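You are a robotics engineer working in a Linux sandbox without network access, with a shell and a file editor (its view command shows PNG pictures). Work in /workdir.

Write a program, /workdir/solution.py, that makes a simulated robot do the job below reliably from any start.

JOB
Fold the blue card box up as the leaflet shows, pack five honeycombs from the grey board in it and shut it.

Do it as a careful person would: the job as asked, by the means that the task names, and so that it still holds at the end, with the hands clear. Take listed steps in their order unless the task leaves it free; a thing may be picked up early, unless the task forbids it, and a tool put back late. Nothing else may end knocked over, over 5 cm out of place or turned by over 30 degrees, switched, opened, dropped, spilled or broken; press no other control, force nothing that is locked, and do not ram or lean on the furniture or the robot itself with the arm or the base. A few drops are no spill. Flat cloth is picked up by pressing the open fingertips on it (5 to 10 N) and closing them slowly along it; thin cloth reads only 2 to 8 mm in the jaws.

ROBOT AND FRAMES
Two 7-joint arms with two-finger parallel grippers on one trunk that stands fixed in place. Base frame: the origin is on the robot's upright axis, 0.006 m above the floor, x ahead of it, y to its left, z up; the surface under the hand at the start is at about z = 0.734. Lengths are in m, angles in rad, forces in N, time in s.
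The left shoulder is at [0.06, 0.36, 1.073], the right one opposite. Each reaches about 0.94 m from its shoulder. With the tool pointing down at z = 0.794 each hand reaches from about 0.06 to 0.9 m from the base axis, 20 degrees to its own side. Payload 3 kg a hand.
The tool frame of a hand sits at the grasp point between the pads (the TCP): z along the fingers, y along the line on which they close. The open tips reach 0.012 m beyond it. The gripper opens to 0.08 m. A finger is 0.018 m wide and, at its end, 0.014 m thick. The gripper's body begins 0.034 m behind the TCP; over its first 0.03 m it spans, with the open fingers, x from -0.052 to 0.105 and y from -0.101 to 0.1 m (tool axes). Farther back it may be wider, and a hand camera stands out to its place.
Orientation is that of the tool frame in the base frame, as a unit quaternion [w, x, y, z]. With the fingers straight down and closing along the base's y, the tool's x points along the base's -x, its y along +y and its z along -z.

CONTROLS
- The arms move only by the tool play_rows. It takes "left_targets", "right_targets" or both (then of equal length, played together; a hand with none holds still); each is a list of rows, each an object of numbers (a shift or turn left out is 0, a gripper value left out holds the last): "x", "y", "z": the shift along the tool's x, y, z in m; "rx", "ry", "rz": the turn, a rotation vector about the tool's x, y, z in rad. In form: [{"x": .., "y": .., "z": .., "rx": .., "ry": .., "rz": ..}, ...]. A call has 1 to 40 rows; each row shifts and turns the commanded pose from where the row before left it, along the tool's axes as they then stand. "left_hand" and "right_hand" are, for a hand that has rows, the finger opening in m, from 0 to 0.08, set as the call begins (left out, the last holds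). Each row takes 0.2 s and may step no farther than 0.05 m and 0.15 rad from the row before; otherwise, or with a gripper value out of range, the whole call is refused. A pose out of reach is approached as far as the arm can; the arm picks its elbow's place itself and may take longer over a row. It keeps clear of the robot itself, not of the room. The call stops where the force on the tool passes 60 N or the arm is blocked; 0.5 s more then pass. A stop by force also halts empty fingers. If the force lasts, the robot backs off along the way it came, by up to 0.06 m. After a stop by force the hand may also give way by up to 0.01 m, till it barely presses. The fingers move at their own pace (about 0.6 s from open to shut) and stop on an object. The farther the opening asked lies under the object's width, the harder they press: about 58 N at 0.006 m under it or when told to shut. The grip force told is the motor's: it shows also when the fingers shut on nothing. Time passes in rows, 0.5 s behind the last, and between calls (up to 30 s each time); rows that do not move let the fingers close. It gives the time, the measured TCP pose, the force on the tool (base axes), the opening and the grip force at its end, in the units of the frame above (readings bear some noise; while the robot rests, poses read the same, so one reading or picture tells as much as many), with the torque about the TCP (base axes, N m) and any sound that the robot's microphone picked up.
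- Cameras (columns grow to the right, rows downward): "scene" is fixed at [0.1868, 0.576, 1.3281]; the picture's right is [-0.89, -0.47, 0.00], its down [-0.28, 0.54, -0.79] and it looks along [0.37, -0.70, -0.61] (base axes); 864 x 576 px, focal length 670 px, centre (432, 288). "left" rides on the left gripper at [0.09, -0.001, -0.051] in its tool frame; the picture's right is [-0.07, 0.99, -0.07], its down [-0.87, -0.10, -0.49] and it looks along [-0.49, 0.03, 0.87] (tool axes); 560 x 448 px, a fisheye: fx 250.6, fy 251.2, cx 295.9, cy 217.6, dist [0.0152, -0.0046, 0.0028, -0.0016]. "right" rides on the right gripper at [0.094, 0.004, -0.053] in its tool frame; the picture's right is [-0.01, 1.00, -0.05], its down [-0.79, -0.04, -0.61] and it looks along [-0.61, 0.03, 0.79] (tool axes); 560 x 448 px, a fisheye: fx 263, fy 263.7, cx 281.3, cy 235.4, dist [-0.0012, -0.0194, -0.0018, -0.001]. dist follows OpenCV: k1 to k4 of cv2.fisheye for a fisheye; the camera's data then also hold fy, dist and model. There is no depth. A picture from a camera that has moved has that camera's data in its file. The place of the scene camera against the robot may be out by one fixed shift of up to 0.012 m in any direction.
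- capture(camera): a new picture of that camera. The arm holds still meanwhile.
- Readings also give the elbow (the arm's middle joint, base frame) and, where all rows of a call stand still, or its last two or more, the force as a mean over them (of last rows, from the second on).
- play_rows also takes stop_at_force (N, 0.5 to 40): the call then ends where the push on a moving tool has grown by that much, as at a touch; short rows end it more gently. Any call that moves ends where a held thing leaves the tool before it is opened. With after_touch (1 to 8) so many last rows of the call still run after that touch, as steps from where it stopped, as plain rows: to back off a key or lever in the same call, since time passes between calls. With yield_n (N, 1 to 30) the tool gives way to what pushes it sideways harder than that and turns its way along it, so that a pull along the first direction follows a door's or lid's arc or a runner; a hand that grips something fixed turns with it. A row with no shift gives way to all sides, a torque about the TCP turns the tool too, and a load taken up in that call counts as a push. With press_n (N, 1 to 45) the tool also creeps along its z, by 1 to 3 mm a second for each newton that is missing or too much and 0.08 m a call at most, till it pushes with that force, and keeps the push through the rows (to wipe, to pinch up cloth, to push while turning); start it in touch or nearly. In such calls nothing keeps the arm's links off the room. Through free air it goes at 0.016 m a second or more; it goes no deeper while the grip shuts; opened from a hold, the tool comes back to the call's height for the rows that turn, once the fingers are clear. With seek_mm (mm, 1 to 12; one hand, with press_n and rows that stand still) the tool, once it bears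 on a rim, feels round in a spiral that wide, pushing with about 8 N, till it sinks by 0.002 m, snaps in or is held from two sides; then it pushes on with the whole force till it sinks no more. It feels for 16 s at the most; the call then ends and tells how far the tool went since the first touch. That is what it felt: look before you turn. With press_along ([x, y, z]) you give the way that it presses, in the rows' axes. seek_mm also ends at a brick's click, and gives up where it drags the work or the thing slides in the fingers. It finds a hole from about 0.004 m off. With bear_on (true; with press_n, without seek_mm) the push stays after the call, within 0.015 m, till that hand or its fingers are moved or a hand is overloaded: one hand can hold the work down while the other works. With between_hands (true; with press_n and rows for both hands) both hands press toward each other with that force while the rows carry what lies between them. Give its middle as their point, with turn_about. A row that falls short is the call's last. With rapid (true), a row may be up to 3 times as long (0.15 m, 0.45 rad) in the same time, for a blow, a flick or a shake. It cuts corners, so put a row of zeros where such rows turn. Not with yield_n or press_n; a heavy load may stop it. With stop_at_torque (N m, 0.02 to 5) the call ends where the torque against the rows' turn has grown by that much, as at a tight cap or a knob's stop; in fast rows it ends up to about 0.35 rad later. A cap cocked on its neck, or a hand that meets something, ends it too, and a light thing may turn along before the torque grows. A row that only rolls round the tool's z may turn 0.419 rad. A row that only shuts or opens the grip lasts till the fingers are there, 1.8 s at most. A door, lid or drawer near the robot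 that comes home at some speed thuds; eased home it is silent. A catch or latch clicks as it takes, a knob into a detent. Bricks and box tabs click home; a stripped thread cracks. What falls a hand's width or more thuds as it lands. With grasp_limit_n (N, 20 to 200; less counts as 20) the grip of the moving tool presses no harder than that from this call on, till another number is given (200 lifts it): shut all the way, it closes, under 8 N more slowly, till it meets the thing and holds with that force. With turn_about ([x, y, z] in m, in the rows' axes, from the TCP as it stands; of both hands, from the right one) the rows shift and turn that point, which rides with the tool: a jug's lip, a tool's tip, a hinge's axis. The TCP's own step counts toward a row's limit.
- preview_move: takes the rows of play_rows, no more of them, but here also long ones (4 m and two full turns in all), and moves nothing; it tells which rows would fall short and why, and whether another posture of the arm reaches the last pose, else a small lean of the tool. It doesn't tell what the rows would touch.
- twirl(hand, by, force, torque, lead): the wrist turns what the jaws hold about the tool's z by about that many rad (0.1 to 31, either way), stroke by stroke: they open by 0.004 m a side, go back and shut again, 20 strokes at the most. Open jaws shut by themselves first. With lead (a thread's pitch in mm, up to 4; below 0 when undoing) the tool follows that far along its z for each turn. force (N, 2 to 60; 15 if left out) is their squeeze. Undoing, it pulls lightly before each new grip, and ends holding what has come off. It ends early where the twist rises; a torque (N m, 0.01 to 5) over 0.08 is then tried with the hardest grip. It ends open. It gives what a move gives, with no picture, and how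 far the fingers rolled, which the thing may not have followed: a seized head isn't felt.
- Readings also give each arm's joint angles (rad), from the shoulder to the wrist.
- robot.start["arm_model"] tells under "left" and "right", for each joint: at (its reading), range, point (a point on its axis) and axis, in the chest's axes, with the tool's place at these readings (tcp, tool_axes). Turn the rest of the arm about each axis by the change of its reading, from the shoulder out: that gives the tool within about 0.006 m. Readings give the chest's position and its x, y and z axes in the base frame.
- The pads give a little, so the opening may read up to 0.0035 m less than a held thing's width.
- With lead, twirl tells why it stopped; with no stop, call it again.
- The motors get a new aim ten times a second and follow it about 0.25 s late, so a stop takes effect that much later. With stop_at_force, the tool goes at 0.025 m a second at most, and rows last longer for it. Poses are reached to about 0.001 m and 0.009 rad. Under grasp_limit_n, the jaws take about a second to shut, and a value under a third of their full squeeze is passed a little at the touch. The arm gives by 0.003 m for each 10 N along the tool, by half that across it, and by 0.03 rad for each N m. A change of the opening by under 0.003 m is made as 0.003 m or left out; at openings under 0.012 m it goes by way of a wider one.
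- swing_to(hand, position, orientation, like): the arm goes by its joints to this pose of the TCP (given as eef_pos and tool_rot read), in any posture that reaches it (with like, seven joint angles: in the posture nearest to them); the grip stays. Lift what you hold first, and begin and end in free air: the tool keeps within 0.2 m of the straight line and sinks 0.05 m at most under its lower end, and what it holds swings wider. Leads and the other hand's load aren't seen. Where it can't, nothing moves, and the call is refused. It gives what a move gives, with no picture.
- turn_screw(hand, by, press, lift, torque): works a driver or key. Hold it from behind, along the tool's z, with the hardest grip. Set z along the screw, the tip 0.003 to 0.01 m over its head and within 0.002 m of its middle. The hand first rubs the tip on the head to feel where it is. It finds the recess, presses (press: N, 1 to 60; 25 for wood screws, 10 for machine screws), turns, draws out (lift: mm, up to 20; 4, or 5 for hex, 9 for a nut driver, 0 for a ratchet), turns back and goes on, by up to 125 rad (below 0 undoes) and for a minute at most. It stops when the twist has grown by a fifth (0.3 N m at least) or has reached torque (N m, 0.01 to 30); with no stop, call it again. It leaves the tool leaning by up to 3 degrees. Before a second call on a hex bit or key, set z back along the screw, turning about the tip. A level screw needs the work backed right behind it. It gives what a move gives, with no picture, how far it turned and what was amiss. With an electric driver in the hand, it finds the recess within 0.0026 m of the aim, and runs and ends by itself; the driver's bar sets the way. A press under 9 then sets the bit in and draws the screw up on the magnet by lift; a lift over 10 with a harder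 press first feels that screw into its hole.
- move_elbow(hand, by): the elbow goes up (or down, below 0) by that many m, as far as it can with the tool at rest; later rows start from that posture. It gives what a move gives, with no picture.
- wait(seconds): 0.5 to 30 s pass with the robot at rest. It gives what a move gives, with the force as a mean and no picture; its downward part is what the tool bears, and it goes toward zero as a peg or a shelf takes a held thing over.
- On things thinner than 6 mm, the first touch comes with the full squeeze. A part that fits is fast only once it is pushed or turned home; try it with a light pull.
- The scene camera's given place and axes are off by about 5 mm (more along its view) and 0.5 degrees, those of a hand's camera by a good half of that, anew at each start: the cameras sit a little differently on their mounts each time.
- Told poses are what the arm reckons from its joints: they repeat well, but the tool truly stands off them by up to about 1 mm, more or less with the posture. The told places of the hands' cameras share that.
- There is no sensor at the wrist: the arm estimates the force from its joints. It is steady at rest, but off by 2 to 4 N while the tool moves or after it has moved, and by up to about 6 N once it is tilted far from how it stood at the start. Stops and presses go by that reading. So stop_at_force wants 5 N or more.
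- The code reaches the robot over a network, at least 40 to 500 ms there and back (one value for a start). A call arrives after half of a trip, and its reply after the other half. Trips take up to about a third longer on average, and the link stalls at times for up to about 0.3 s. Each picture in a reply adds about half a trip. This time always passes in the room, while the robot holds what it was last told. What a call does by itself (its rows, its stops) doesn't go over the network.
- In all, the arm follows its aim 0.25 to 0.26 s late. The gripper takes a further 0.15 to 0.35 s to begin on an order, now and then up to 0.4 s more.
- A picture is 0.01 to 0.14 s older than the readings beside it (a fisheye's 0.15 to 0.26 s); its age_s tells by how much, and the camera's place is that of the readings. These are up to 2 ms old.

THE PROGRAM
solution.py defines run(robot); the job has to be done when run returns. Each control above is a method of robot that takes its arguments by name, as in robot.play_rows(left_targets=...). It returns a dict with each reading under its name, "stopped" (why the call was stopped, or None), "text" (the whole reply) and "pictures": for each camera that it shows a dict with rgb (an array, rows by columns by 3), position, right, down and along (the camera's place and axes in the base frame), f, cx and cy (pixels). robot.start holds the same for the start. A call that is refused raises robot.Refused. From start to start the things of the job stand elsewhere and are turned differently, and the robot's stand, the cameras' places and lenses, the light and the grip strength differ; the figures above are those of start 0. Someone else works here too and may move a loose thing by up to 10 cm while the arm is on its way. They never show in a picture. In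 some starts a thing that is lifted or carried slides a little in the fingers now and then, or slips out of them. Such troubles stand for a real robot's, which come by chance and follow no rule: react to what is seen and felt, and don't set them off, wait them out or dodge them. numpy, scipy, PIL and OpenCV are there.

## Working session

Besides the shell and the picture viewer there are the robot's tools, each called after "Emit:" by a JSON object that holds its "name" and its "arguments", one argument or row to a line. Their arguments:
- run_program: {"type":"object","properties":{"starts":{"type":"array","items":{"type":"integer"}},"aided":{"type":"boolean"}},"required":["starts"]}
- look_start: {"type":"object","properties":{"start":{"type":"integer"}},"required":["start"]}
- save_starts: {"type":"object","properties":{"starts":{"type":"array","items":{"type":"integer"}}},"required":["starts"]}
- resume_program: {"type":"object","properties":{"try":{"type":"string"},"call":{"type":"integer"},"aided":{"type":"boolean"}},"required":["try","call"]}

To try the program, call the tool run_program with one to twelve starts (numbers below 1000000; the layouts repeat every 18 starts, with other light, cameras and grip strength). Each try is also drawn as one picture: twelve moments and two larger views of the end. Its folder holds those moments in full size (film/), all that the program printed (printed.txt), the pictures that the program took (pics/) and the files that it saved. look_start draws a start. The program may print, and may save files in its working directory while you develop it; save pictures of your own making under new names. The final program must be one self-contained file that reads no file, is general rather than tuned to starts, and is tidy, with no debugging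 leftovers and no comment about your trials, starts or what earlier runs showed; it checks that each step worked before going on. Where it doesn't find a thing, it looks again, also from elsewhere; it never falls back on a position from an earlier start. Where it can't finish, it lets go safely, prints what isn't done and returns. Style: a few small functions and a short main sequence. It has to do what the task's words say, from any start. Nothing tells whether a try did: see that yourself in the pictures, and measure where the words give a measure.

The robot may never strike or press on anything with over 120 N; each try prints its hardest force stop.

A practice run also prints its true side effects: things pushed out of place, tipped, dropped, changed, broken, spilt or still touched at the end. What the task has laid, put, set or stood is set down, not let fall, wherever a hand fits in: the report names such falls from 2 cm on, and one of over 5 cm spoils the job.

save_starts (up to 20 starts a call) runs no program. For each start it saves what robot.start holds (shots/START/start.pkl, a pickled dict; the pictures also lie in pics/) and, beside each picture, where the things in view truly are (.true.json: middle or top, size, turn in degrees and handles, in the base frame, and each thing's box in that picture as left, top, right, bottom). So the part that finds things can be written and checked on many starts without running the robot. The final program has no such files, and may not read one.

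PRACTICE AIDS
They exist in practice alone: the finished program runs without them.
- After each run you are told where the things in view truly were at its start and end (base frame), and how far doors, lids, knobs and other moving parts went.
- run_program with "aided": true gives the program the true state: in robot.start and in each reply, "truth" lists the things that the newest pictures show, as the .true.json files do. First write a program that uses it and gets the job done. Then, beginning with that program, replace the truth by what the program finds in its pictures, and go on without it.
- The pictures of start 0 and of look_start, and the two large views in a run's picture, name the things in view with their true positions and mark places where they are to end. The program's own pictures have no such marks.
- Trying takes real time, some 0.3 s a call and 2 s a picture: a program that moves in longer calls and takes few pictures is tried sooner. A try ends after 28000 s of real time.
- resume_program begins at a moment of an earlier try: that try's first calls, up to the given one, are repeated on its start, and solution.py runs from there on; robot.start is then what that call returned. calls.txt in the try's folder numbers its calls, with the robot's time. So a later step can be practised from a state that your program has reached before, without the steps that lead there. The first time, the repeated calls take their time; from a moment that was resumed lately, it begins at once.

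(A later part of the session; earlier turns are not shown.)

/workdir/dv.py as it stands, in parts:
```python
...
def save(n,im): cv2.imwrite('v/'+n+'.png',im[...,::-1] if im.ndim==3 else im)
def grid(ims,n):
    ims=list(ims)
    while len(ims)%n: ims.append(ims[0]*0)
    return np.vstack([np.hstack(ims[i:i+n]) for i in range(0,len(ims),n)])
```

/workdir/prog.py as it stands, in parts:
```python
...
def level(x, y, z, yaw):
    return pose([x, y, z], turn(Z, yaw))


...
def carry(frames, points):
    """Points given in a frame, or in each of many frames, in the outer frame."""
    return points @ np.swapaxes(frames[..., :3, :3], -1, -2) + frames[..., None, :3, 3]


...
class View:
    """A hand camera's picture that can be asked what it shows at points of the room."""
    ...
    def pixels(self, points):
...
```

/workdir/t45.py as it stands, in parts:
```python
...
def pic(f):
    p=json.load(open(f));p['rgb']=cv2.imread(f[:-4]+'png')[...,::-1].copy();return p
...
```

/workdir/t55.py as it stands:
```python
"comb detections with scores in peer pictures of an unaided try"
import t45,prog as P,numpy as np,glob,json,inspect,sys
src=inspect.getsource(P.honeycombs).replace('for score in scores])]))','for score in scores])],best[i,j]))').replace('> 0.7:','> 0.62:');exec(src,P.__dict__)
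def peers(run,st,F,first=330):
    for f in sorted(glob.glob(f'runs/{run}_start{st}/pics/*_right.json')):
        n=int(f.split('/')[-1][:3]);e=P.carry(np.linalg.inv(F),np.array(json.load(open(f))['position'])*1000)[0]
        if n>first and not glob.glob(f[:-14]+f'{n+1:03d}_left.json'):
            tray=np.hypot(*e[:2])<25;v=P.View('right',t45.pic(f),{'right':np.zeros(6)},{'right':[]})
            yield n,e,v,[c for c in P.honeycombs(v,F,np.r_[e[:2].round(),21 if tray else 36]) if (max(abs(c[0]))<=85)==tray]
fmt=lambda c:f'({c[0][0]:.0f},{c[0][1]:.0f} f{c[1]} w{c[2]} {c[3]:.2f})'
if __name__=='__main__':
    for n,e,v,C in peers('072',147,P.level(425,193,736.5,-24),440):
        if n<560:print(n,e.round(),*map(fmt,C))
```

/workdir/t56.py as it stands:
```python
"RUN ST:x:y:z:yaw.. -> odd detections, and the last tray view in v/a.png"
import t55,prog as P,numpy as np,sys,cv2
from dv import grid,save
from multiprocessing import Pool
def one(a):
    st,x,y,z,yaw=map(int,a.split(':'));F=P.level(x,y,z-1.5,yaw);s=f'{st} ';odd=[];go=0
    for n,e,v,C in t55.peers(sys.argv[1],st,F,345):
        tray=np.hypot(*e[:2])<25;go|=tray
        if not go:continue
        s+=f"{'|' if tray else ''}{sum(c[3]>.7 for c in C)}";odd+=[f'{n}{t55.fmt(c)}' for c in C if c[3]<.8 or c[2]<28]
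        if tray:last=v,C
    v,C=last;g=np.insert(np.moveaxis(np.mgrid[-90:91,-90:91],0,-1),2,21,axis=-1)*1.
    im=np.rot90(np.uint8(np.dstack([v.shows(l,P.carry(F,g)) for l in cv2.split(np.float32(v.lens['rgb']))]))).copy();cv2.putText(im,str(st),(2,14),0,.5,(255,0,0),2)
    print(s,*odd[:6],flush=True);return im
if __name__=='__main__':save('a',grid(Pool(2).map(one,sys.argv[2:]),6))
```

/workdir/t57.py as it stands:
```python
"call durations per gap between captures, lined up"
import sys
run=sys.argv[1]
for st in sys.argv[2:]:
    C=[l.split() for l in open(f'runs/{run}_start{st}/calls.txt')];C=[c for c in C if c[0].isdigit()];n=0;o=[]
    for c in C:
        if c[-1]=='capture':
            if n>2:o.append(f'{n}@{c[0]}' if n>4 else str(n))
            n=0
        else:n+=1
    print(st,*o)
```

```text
truly, at the start (base frame, m): blue card box middle [0.471, 0.016, 0.75], turned -91.0 degrees; honeycomb middle [0.435, -0.172, 0.776], turned -106.0 degrees; blue card box inside top [0.473, 0.016, 0.752], turned -91.0 degrees; honeycomb middle [0.533, -0.149, 0.776], turned 77.0 degrees; honeycomb middle [0.549, -0.21, 0.776], turned 136.0 degrees; honeycomb middle [0.437, -0.229, 0.776], turned -126.0 degrees; honeycomb middle [0.488, -0.216, 0.776], turned 106.0 degrees; blue card box left side middle [0.473, 0.12, 0.75], turned to 0.0 degrees (shut 90.0, open 0.0); blue card box back wall middle [0.57, 0.014, 0.75], turned to -0.0 degrees (shut 90.0, open 0.0); grey board middle [0.496, -0.201, 0.758], turned 101.0 degrees; blue card box front wall middle [0.372, 0.018, 0.75], turned to -0.0 degrees (shut 90.0, open 0.0); blue card box left back ear middle [0.571, 0.118, 0.75], turned to 0.0 degrees (shut 90.0, open 0.0); blue card box right side middle [0.469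, -0.088, 0.75], turned to 0.0 degrees (shut 90.0, open 0.0); blue card box wall top middle [0.346, 0.018, 0.75], turned to -0.0 degrees (shut 90.0, open 0.0); blue card box left front ear middle [0.371, 0.122, 0.75], turned to -0.0 degrees (shut 90.0, open 0.0); blue card box right back ear middle [0.568, -0.09, 0.75], turned to 0.0 degrees (shut 90.0, open 0.0)
truly, at the end (base frame, m): blue card box wall top middle [0.465, -0.055, 0.796], turned to 83.1 degrees (shut 90.0, open 0.0); grey board middle [0.496, -0.201, 0.758], turned 101.0 degrees; blue card box front wall middle [0.464, -0.059, 0.773], turned to 89.4 degrees (shut 90.0, open 0.0); blue card box inner wall middle [0.466, -0.052, 0.774], turned to 95.9 degrees (shut 90.0, open 0.0); blue card box lid flap middle [0.467, -0.048, 0.775], turned to 86.2 degrees (shut 90.0, open 0.0); blue card box left back ear middle [0.461, 0.102, 0.773], turned to 89.3 degrees (shut 90.0, open 0.0); blue card box lid middle [0.492, 0.021, 0.794], turned to 93.4 degrees (shut 90.0, open 0.0); blue card box right side middle [0.566, -0.013, 0.773], turned to 89.9 degrees (shut 90.0, open 0.0); blue card box back wall middle [0.515, 0.087, 0.773], turned to 87.3 degrees (shut 90.0, open 0.0); blue card box left lid wing middle [0.419, 0.043, 0.777], turned to 93.5 degrees (shut 90.0, open 0.0); blue card box left side middle [0.412, 0.041, 0.773], turned to 89.3 degrees (shut 90.0, open 0.0); box leaflet middle [0.895, 0.25, 0.881], turned -86.0 degrees
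truly, parts that move: blue card box left side turns from 90 (shut) to 0 (open) degrees: 0 at the start, 0 to 140.8 on the way, 89.3 at the end; blue card box back wall turns from 90 (shut) to 0 (open) degrees: -0 at the start, -0.1 to 90.6 on the way, 87.3 at the end; blue card box front wall turns from 90 (shut) to 0 (open) degrees: -0 at the start, -0 to 95.3 on the way, 89.4 at the end; blue card box left back ear turns from 90 (shut) to 0 (open) degrees: 0 at the start, -13.4 to 151.6 on the way, 89.3 at the end; blue card box right side turns from 90 (shut) to 0 (open) degrees: 0 at the start, 0 to 144.9 on the way, 89.9 at the end; blue card box wall top turns from 90 (shut) to 0 (open) degrees: -0 at the start, -0 to 99.5 on the way, 83.1 at the end; blue card box left front ear turns from 90 (shut) to 0 (open) degrees: -0 at the start, -13.4 to 128.2 on the way, 89.6 at the end; blue card box right back ear turns from 90 (shut) to 0 (open) degrees: 0 at the start, -24.6 to 154.2 on the way, 89.4 at the end
Mishap: stopped in row 2 (left hand): the force on the tool passed its limit at 60 N (the readings are from after the stop); the commanded pose is now the measured one
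The box is folded, packed and shut.

start 177: the program ran to its end; ended at 1101 s after 456 calls; force stops 0; side effects: none; picture: runs/078_start177/film.png
truly, at the start (base frame, m): blue card box middle [0.441, 0.294, 0.742], turned -21.0 degrees; honeycomb middle [0.539, -0.089, 0.768], turned 153.0 degrees; blue card box inside top [0.441, 0.295, 0.743], turned -21.0 degrees; honeycomb middle [0.475, -0.083, 0.768], turned 99.0 degrees; honeycomb middle [0.459, 0.022, 0.768], turned 76.0 degrees; honeycomb middle [0.495, -0.143, 0.768], turned -42.0 degrees; honeycomb middle [0.379, -0.042, 0.768], turned 148.0 degrees; grey board middle [0.468, -0.07, 0.75], turned -140.0 degrees; blue card box right side middle [0.538, 0.256, 0.742], turned to 0.0 degrees (shut 90.0, open 0.0); blue card box back wall middle [0.476, 0.386, 0.742], turned to -0.0 degrees (shut 90.0, open 0.0); blue card box front wall middle [0.405, 0.201, 0.742], turned to -0.0 degrees (shut 90.0, open 0.0); blue card box left side middle [0.343, 0.331, 0.742], turned to 0.0 degrees (shut 90.0, open 0.0); blue card box wall top middle [0.395, 0.177, 0.742], turned to -0.0 degrees (shut 90.0, open 0.0); blue card box right back ear middle [0.573, 0.348, 0.742], turned to 0.0 degrees (shut 90.0, open 0.0); blue card box right front ear middle [0.501, 0.161, 0.742], turned to -0.0 degrees (shut 90.0, open 0.0); blue card box left back ear middle [0.379, 0.423, 0.742], turned to 0.0 degrees (shut 90.0, open 0.0)
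truly, at the end (base frame, m): blue card box wall top middle [0.408, 0.11, 0.787], turned to 87.1 degrees (shut 90.0, open 0.0); grey board middle [0.469, -0.07, 0.75], turned -140.0 degrees; blue card box lid flap middle [0.411, 0.118, 0.77], turned to 87.1 degrees (shut 90.0, open 0.0); blue card box front wall middle [0.406, 0.107, 0.764], turned to 89.4 degrees (shut 90.0, open 0.0); blue card box inner wall middle [0.409, 0.114, 0.765], turned to 92.0 degrees (shut 90.0, open 0.0); blue card box right lid wing middle [0.51, 0.147, 0.77], turned to 93.2 degrees (shut 90.0, open 0.0); blue card box right side middle [0.513, 0.141, 0.764], turned to 89.9 degrees (shut 90.0, open 0.0); blue card box left back ear middle [0.42, 0.267, 0.764], turned to 89.4 degrees (shut 90.0, open 0.0); blue card box lid middle [0.442, 0.183, 0.787], turned to 92.3 degrees (shut 90.0, open 0.0); blue card box back wall middle [0.473, 0.247, 0.764], turned to 87.2 degrees (shut 90.0, open 0.0); blue card box left lid wing middle [0.373, 0.213, 0.77], turned to 94.4 degrees (shut 90.0, open 0.0); blue card box left side middle [0.366, 0.212, 0.764], turned to 89.8 degrees (shut 90.0, open 0.0); box leaflet middle [0.86, 0.335, 0.873], turned -82.0 degrees
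truly, parts that move: blue card box right side turns from 90 (shut) to 0 (open) degrees: 0 at the start, 0 to 146.6 on the way, 89.9 at the end; blue card box back wall turns from 90 (shut) to 0 (open) degrees: -0 at the start, -0.1 to 90.6 on the way, 87.2 at the end; blue card box front wall turns from 90 (shut) to 0 (open) degrees: -0 at the start, -0 to 96.6 on the way, 89.4 at the end; blue card box left side turns from 90 (shut) to 0 (open) degrees: 0 at the start, 0 to 148.5 on the way, 89.8 at the end; blue card box wall top turns from 90 (shut) to 0 (open) degrees: -0 at the start, -0 to 98.5 on the way, 87.1 at the end; blue card box right back ear turns from 90 (shut) to 0 (open) degrees: 0 at the start, -27.9 to 152.7 on the way, 89.4 at the end; blue card box right front ear turns from 90 (shut) to 0 (open) degrees: -0 at the start, -27.9 to 134.4 on the way, 89.6 at the end; blue card box left back ear turns from 90 (shut) to 0 (open) degrees: 0 at the start, -36.2 to 148 on the way, 89.4 at the end
The box is folded, packed and shut.

start 178: the program ran to its end; ended at 1014 s after 444 calls; force stops 0; side effects: none; picture: runs/078_start178/film.png
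truly, at the start (base frame, m): blue card box middle [0.519, 0.053, 0.732], turned -101.0 degrees; honeycomb middle [0.451, -0.26, 0.757], turned 159.0 degrees; blue card box inside top [0.52, 0.053, 0.734], turned -101.0 degrees; honeycomb middle [0.435, -0.097, 0.757], turned 86.0 degrees; honeycomb middle [0.46, -0.158, 0.757], turned 83.0 degrees; honeycomb middle [0.495, -0.109, 0.757], turned -100.0 degrees; honeycomb middle [0.411, -0.233, 0.757], turned -25.0 degrees; blue card box left back ear middle [0.635, 0.136, 0.732], turned to 0.0 degrees (shut 90.0, open 0.0); blue card box left lid wing middle [0.729, 0.108, 0.732], turned to 0.0 degrees (shut 90.0, open 0.0); blue card box left side middle [0.539, 0.155, 0.732], turned to 0.0 degrees (shut 90.0, open 0.0); blue card box back wall middle [0.616, 0.034, 0.732], turned to -0.0 degrees (shut 90.0, open 0.0); blue card box lid middle [0.708, 0.016, 0.732], turned to 0.0 degrees (shut 90.0, open 0.0); box leaflet middle [0.946, 0.079, 0.864], turned -91.0 degrees; blue card box left front ear middle [0.439, 0.175, 0.732], turned to -0.0 degrees (shut 90.0, open 0.0); blue card box lid flap middle [0.796, -0.001, 0.732], turned to 0.0 degrees (shut 90.0, open 0.0); grey board middle [0.452, -0.181, 0.739], turned 170.0 degrees
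truly, at the end (base frame, m): blue card box middle [0.536, 0.068, 0.732], turned -10.0 degrees; blue card box wall top middle [0.523, -0.005, 0.777], turned to 89.8 degrees (shut 90.0, open 0.0); blue card box front wall middle [0.522, -0.008, 0.755], turned to 89.3 degrees (shut 90.0, open 0.0); blue card box lid flap middle [0.524, 0.003, 0.76], turned to 87.1 degrees (shut 90.0, open 0.0); grey board middle [0.452, -0.181, 0.739], turned 170.0 degrees; blue card box lid middle [0.537, 0.075, 0.778], turned to 92.4 degrees (shut 90.0, open 0.0); blue card box left back ear middle [0.493, 0.15, 0.755], turned to 89.4 degrees (shut 90.0, open 0.0); blue card box back wall middle [0.549, 0.144, 0.755], turned to 87.2 degrees (shut 90.0, open 0.0); blue card box right side middle [0.616, 0.054, 0.755], turned to 90.2 degrees (shut 90.0, open 0.0); blue card box left lid wing middle [0.462, 0.085, 0.761], turned to 94.2 degrees (shut 90.0, open 0.0); blue card box left side middle [0.455, 0.082, 0.755], turned to 89.6 degrees (shut 90.0, open 0.0)
truly, parts that move: blue card box left back ear turns from 90 (shut) to 0 (open) degrees: 0 at the start, -28.3 to 150.8 on the way, 89.4 at the end; blue card box left lid wing turns from 90 (shut) to 0 (open) degrees: 0 at the start, 0 to 159.4 on the way, 94.2 at the end; blue card box left side turns from 90 (shut) to 0 (open) degrees: 0 at the start, 0 to 146.7 on the way, 89.6 at the end; blue card box back wall turns from 90 (shut) to 0 (open) degrees: -0 at the start, -0.1 to 90.6 on the way, 87.2 at the end; blue card box lid turns from 90 (shut) to 0 (open) degrees: 0 at the start, -4.1 to 92.4 on the way, 92.4 at the end; blue card box left front ear turns from 90 (shut) to 0 (open) degrees: -0 at the start, -28.4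 to 132.8 on the way, 89.6 at the end; blue card box lid flap turns from 90 (shut) to 0 (open) degrees: 0 at the start, 0 to 161.9 on the way, 87.1 at the end; blue card box front wall turns from 90 (shut) to 0 (open) degrees: -0 at the start, -0 to 95.7 on the way, 89.3 at the end
The box is folded, packed and shut.
```

```bash
cd /workdir; timeout 570 python t56.py 078 162:533:74:735:-9 165:445:178:738:-21 166:535:73:736:-9 167:537:68:736:-10 168:530:91:736:-8 169:536:69:738:-8 171:480:148:743:-21 174:539:73:749:-10 175:534:71:743:-9 176:489:14:750:-19 177:440:177:742:-25 178:536:68:732:-10 | cut -c1-90; python - <<'EOF'
import cv2,glob,numpy as np
from dv import grid
a=cv2.imread('v/a.png');L=[]
for d in sorted(glob.glob('runs/078_*')):
    im=cv2.resize(cv2.imread(d+'/film.png')[600:1000,760:1160],(181,181),interpolation=cv2.INTER_AREA);cv2.putText(im,d[-3:],(2,14),0,.5,(0,0,255),2);L.append(im)
cv2.imwrite('v/b.png',np.vstack([a,grid(L,6)]))
EOF
cmp solution.py runs/078_start162/solution.py && echo same
```

```text
162 |054|144|233|322|411|5
166 |054|055|143|233|322|411|5 378(-129,-451 f45 w16 0.79) 378(49,-406 f125 w18 0.77) 393(
165 |055|143|233|321|411|5 501(225,-74 f28 w38 0.71)
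167 |055|144|233|322|411|5 407(-13,-145 f16 w40 0.71) 429(-13,-148 f16 w36 0.73)
168 |063|143|234|332|412|5 404(-221,-411 f0 w16 0.82) 406(-43,-266 f125 w16 0.80) 426(-217
171 |055|144|233|322|411|5 389(97,-243 f4 w30 0.77)
169 |055|144|233|234|322|411|5 387(133,-275 f175 w16 0.77) 427(309,-196 f170 w18 1.06)
174 |054|143|233|322|411|5 380(-128,-271 f50 w24 0.69) 383(127,-340 f170 w20 0.69) 405(-5,
177 |052|144|233|322|412|5 411(183,-266 f0 w26 0.73) 411(7,-338 f30 w20 0.64) 455(-44,-253
175 |055|144|233|322|411|50
176 |053|144|233|321|411|5 462(96,-145 f36 w32 0.69)
178 |055|143|233|322|411|5 361(-240,-188 f175 w18 0.70)
same
```

View /workdir/v/b.png

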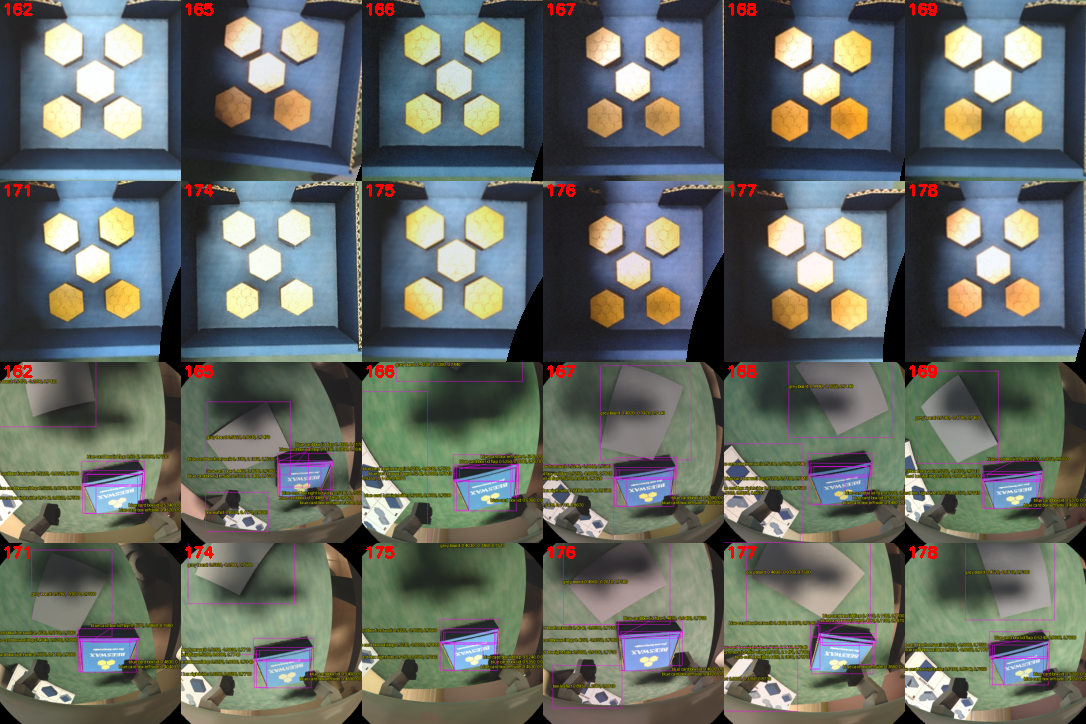

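```bash
cd /workdir; python t57.py 078 165 168 176; python - <<'EOF'
import t45,prog as P,numpy as np,cv2,pv,glob
from dv import *
L=[]
for st,pl,n,pts in (166,(535,73,734.5,-9),376,[]),(166,(535,73,734.5,-9),378,[(-129,-451)]),(166,(535,73,734.5,-9),391,[]),(168,(530,91,734.5,-8),404,[(-221,-411)]):
    f=min(glob.glob(f'runs/078_start{st}/pics/*_right.json'),key=lambda f:abs(int(f[-14:-11])-n));v=P.View('right',t45.pic(f),{'right':np.zeros(6)},{'right':[]});im=v.lens['rgb']
    for p in pts:r,c=v.pixels(P.carry(P.level(*pl),np.r_[p,36.]))[:,0];cv2.circle(im,(int(c),int(r)),25,(255,0,0),2)
    cv2.putText(im,f'{st} {f[-14:-11]}',(2,30),0,1,(255,0,0),2);L.append(pv.rs(im,280,224))
save('a',grid(L,4))
EOF
```

```text
165 11@22 11@35 3 4 3 9@72 3 3 9@93 3 3 21@126 3 3 5@143 3 11@166 3 3 27@205 3 8@221 3 8@235 4 3 10@258 3 3 9@279 3 3 10@301 6@311 4 3 11@335 8@351 3 11@368 3 11@391 3 10@413 3 12@440 12@461 12@482 12@503 12@524 3 16@550 16@574
168 11@22 11@35 3 4 3 9@72 3 3 10@94 3 7@109 3 21@136 3 3 11@159 3 3 27@198 3 8@214 3 9@229 3 3 10@251 3 3 9@272 3 3 7@291 3 9@312 6@322 3 3 10@344 3 12@371 12@392 12@413 12@434 12@455 3 16@481
176 11@22 3 4 3 10@60 3 3 9@81 3 7@96 3 21@123 3 3 11@146 3 3 24@182 3 14@208 3 8@224 3 9@239 3 3 10@261 3 3 8@281 3 3 9@302 6@312 3 3 10@334 3 12@361 12@382 12@403 12@424 12@445 3 16@471 8@487 16@505
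```

View /workdir/v/a.png

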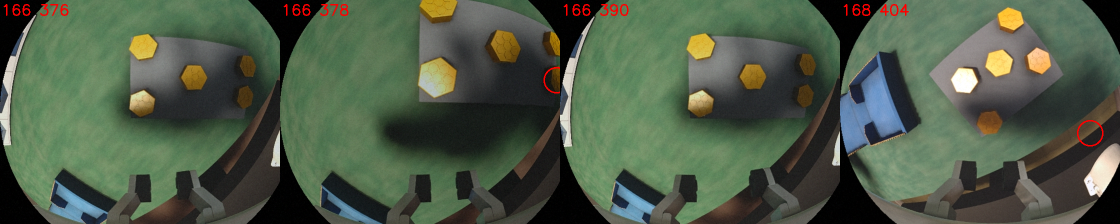

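```bash
cd /workdir && cmp solution.py runs/078_*/solution.py && echo same; wc solution.py; grep -n -i -E "open\(|imwrite|pickle|truth|np\.load|np\.save|start [0-9]|run [0-9]|debug|TODO" solution.py; python -m pyflakes solution.py 2>/dev/null | head; ls runs | tail -5
```

```text
 1005  6264 48169 solution.py
078_start174
078_start175
078_start176
078_start177
078_start178cmp: invalid --ignore-initial value ‘runs/078_start165/solution.py’
cmp: Try 'cmp --help' for more information.
```

```bash
cd /workdir && cat src/f_main.py; ls runs/078_*; for d in runs/078_*/*/; do echo "== $d"; cat $d/printed.txt; done
```

```text
# ---------------------------------------------------------------- the job

# Stations: where the arms work best, and the points of the box frame that their work needs.
FOR_TRAY = {"ideal": (540, 130, 0, -40), "yaws": range(-50, -29, 5), "folds": {},
            "fingers": [(-160, 45), (160, -45), (33, -190), (33, -245), (-82, -77), (125, -135)],
            "palms": [(-240, 45), (190, 125)],
            "wrists": [(LEFT, -185, 45), (LEFT, 70, 160), (RIGHT, 185, -45), (RIGHT, -70, -160),
                       (RIGHT, 35, -245)]}
FOR_LID = {"ideal": (535, 80, 0, -10), "yaws": range(-25, 6, 5), "folds": TRAY,
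           "fingers": [(-148, 236), (148, 236), (0, 330), (-82, -77)],
           "palms": [(-235, 236), (190, 236), (235, 236), (140, 340), (0, 450)],
           "wrists": [(LEFT, -165, 236), (LEFT, 165, 236), (LEFT, 0, 400), (RIGHT, -18, 88)]}

# Holds: which hand pins the card, how, with how many N and how wide open.
LEFT_ON_FLOOR = LEFT, tool([-34, 46, 3], 135, 11), 33, 34
RIGHT_ON_FLOOR = RIGHT, tool([34, -46, 3], 315, 11), 33, 34
LEFT_AT_BACK = LEFT, tool([-20, 50, 3], 115, 11), 33, 34
RIGHT_AT_FRONT = RIGHT, tool([20, -50, 3], 295, 11), 33, 34
ON_LID = RIGHT, tool([0, 153, 3], 270, 18, 255), 42, 26
ON_LID_ASIDE = RIGHT, tool([-16, 153, 3], 270, 18, 255), 42, 26
IN_TRAY = RIGHT, tool([-38, -42, 3], 270, 4), 30, 20

# Folds: station, hold, the move with its arguments, and the angles that it leaves.
FOLDS = [
    (FOR_TRAY, LEFT_ON_FLOOR, (fold_side, RIGHT), {"right side": 85}),
    (FOR_TRAY, RIGHT_ON_FLOOR, (fold_side, LEFT), {"left side": 85}),
    (FOR_TRAY, RIGHT_AT_FRONT, (fold_back_ears,), {"left back ear": 90, "right back ear": 90}),
    (FOR_TRAY, LEFT_AT_BACK, (fold_ears, RIGHT), {"left front ear": 76, "right front ear": 76}),
    (FOR_TRAY, LEFT_ON_FLOOR, (fold_front,), {"front": 90}),
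    (FOR_LID, ON_LID, (tilt_flap,), {"flap": 35}),
    (FOR_LID, IN_TRAY, (fold_back, -22, 0), {"back": 9, "flap": 30}),
    (FOR_LID, ON_LID, (fold_wing, LEFT), {"left wing": 90}),
    (FOR_LID, ON_LID_ASIDE, (fold_wing, RIGHT), {"right wing": 90}),
    (FOR_LID, ON_LID_ASIDE, (fold_flap,), {"flap": 92}),
    (FOR_LID, IN_TRAY, (fold_back, 0, 52), {"back": 38, "flap": 54})]
SHUT = FOR_LID, None, (shut,), {"back": 88, "lid": 92, "flap": 88, "left wing": 90, "right wing": 90}


def gauge(bot, angles):
    """Read creases' angles from the pictures; where they can't be seen, the given ones count."""
    def fit(folds):
        return (sum(view.covers(bot.frame, {**bot.folds, **folds}) for view in views)
                - 8 * sum(abs(folds[name] - angle) for name, angle in angles.items()))

    views = bot.see(*bot.rise()) + bot.see(*bot.withdraw())
    best = max(({name: share * angle + (1 - share) * bot.folds.get(name, 0)
                 for name, angle in angles.items()} for share in (1, 0.5, 0)), key=fit)
    for name, angle in [*angles.items()] * 2:
        best = max(({**best, name: a} for a in range(angle % 3, max(angle, 60) + 1, 3)), key=fit)
    taken = all(best[name] > angle - 25 for name, angle in angles.items())
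    bot.folds.update(angles if taken else best)
    return taken


def fold(bot, station, hold, action, angles):
    """Make one fold and tell whether it took."""
    secure(bot, station, hold)
    try:
        action[0](bot, *action[1:])
    except Stuck:
        bot.let_go()
        gauge(bot, angles)
        raise
    return gauge(bot, angles)


def persist(bot, tries, step, *args):
    """Repeat a step till it tells that it has worked, letting go after each mishap."""
    for _ in range(tries):
        try:
            if step(bot, *args):
                return
        except (Stuck, bot.robot.Refused) as trouble:
            print("Mishap:", trouble)
            with suppress(Stuck):
                bot.let_go()
    raise Stuck(f"no success in {tries} tries")


def run(robot):
    bot = Bot(robot)
    steps = [("find the box", 1, survey), ("lay it ready", 3, calibrate),
             *(("fold the " + " and ".join(step[3]), 6, fold, *step) for step in FOLDS),
             ("pack the honeycombs", 15, pack), ("shut the box", 4, fold, *SHUT)]
    try:
        while steps:
            persist(bot, *steps[0][1:])
            del steps[0]
        print("The box is folded, packed and shut.")
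    except (Stuck, robot.Refused) as trouble:
        print(f"Not done ({trouble}):", "; ".join(step[0] for step in steps))
        with suppress(Stuck, robot.Refused):
            bot.let_go()
runs/078_start162:
calls.txt
film
film.png
pics
printed.txt
solution.py

runs/078_start165:
calls.txt
film
film.png
pics
printed.txt
solution.py

runs/078_start166:
calls.txt
film
film.png
pics
printed.txt
solution.py

runs/078_start167:
calls.txt
film
film.png
pics
printed.txt
solution.py

runs/078_start168:
calls.txt
film
film.png
pics
printed.txt
solution.py

runs/078_start169:
calls.txt
film
film.png
pics
printed.txt
solution.py

runs/078_start171:
calls.txt
film
film.png
pics
printed.txt
solution.py

runs/078_start174:
calls.txt
film
film.png
pics
printed.txt
solution.py

runs/078_start175:
calls.txt
film
film.png
pics
printed.txt
solution.py

runs/078_start176:
calls.txt
film
film.png
pics
printed.txt
solution.py

runs/078_start177:
calls.txt
film
film.png
pics
printed.txt
solution.py

runs/078_start178:
calls.txt
film
film.png
pics
printed.txt
solution.py
== runs/078_start162/film/
== runs/078_start162/pics/
== runs/078_start165/film/
== runs/078_start165/pics/
== runs/078_start166/film/
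== runs/078_start166/pics/
== runs/078_start167/film/
== runs/078_start167/pics/
== runs/078_start168/film/
== runs/078_start168/pics/
== runs/078_start169/film/
== runs/078_start169/pics/
== runs/078_start171/film/
== runs/078_start171/pics/
== runs/078_start174/film/
== runs/078_start174/pics/
== runs/078_start175/film/
== runs/078_start175/pics/
== runs/078_start176/film/
== runs/078_start176/pics/
== runs/078_start177/film/
== runs/078_start177/pics/
== runs/078_start178/film/
== runs/078_start178/pics/cat: runs/078_start162/film//printed.txt: No such file or directory
cat: runs/078_start162/pics//printed.txt: No such file or directory
cat: runs/078_start165/film//printed.txt: No such file or directory
cat: runs/078_start165/pics//printed.txt: No such file or directory
cat: runs/078_start166/film//printed.txt: No such file or directory
cat: runs/078_start166/pics//printed.txt: No such file or directory
cat: runs/078_start167/film//printed.txt: No such file or directory
cat: runs/078_start167/pics//printed.txt: No such file or directory
cat: runs/078_start168/film//printed.txt: No such file or directory
cat: runs/078_start168/pics//printed.txt: No such file or directory
cat: runs/078_start169/film//printed.txt: No such file or directory
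cat: runs/078_start169/pics//printed.txt: No such file or directory
cat: runs/078_start171/film//printed.txt: No such file or directory
cat: runs/078_start171/pics//printed.txt: No such file or directory
cat: runs/078_start174/film//printed.txt: No such file or directory
cat: runs/078_start174/pics//printed.txt: No such file or directory
cat: runs/078_start175/film//printed.txt: No such file or directory
cat: runs/078_start175/pics//printed.txt: No such file or directory
cat: runs/078_start176/film//printed.txt: No such file or directory
cat: runs/078_start176/pics//printed.txt: No such file or directory
cat: runs/078_start177/film//printed.txt: No such file or directory
cat: runs/078_start177/pics//printed.txt: No such file or directory
cat: runs/078_start178/film//printed.txt: No such file or directory
cat: runs/078_start178/pics//printed.txt: No such file or directory
```

```bash
cd /workdir && for d in runs/078_*; do cmp -s solution.py $d/solution.py && echo "== $d same" || echo "== $d DIFFERENT"; cat $d/printed.txt; done
```

```text
== runs/078_start162 same
The box is folded, packed and shut.
== runs/078_start165 same
Mishap: stopped in row 10 (right hand): the force on the tool changed by as much as was asked; the commanded pose now lies on the row's line, as far along as the tool got
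Mishap: stopped in row 1 (right hand): the force on the tool passed its limit at 60 N (the readings are from after the stop); the commanded pose is now the measured one
Mishap: stopped in row 1 (right hand): the force on the tool passed its limit at 60 N (the readings are from after the stop); the commanded pose is now the measured one
Mishap: stopped in row 1 (right hand): the force on the tool passed its limit at 60 N (the readings are from after the stop); the commanded pose is now the measured one
The box is folded, packed and shut.
== runs/078_start166 same
Mishap: the fingers came down on something
The box is folded, packed and shut.
== runs/078_start167 same
The box is folded, packed and shut.
== runs/078_start168 same
Mishap: the finger came down on the card, not beside it
The box is folded, packed and shut.
== runs/078_start169 same
Mishap: no honeycomb is between the fingers
The box is folded, packed and shut.
== runs/078_start171 same
The box is folded, packed and shut.
== runs/078_start174 same
Mishap: stopped in row 2 (right hand): the force on the tool passed its limit at 60 N (the readings are from after the stop); the commanded pose is now the measured one
The box is folded, packed and shut.
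== runs/078_start175 same
The box is folded, packed and shut.
== runs/078_start176 same
Mishap: stopped in row 2 (left hand): the force on the tool passed its limit at 60 N (the readings are from after the stop); the commanded pose is now the measured one
The box is folded, packed and shut.
== runs/078_start177 same
The box is folded, packed and shut.
== runs/078_start178 same
The box is folded, packed and shut.
```

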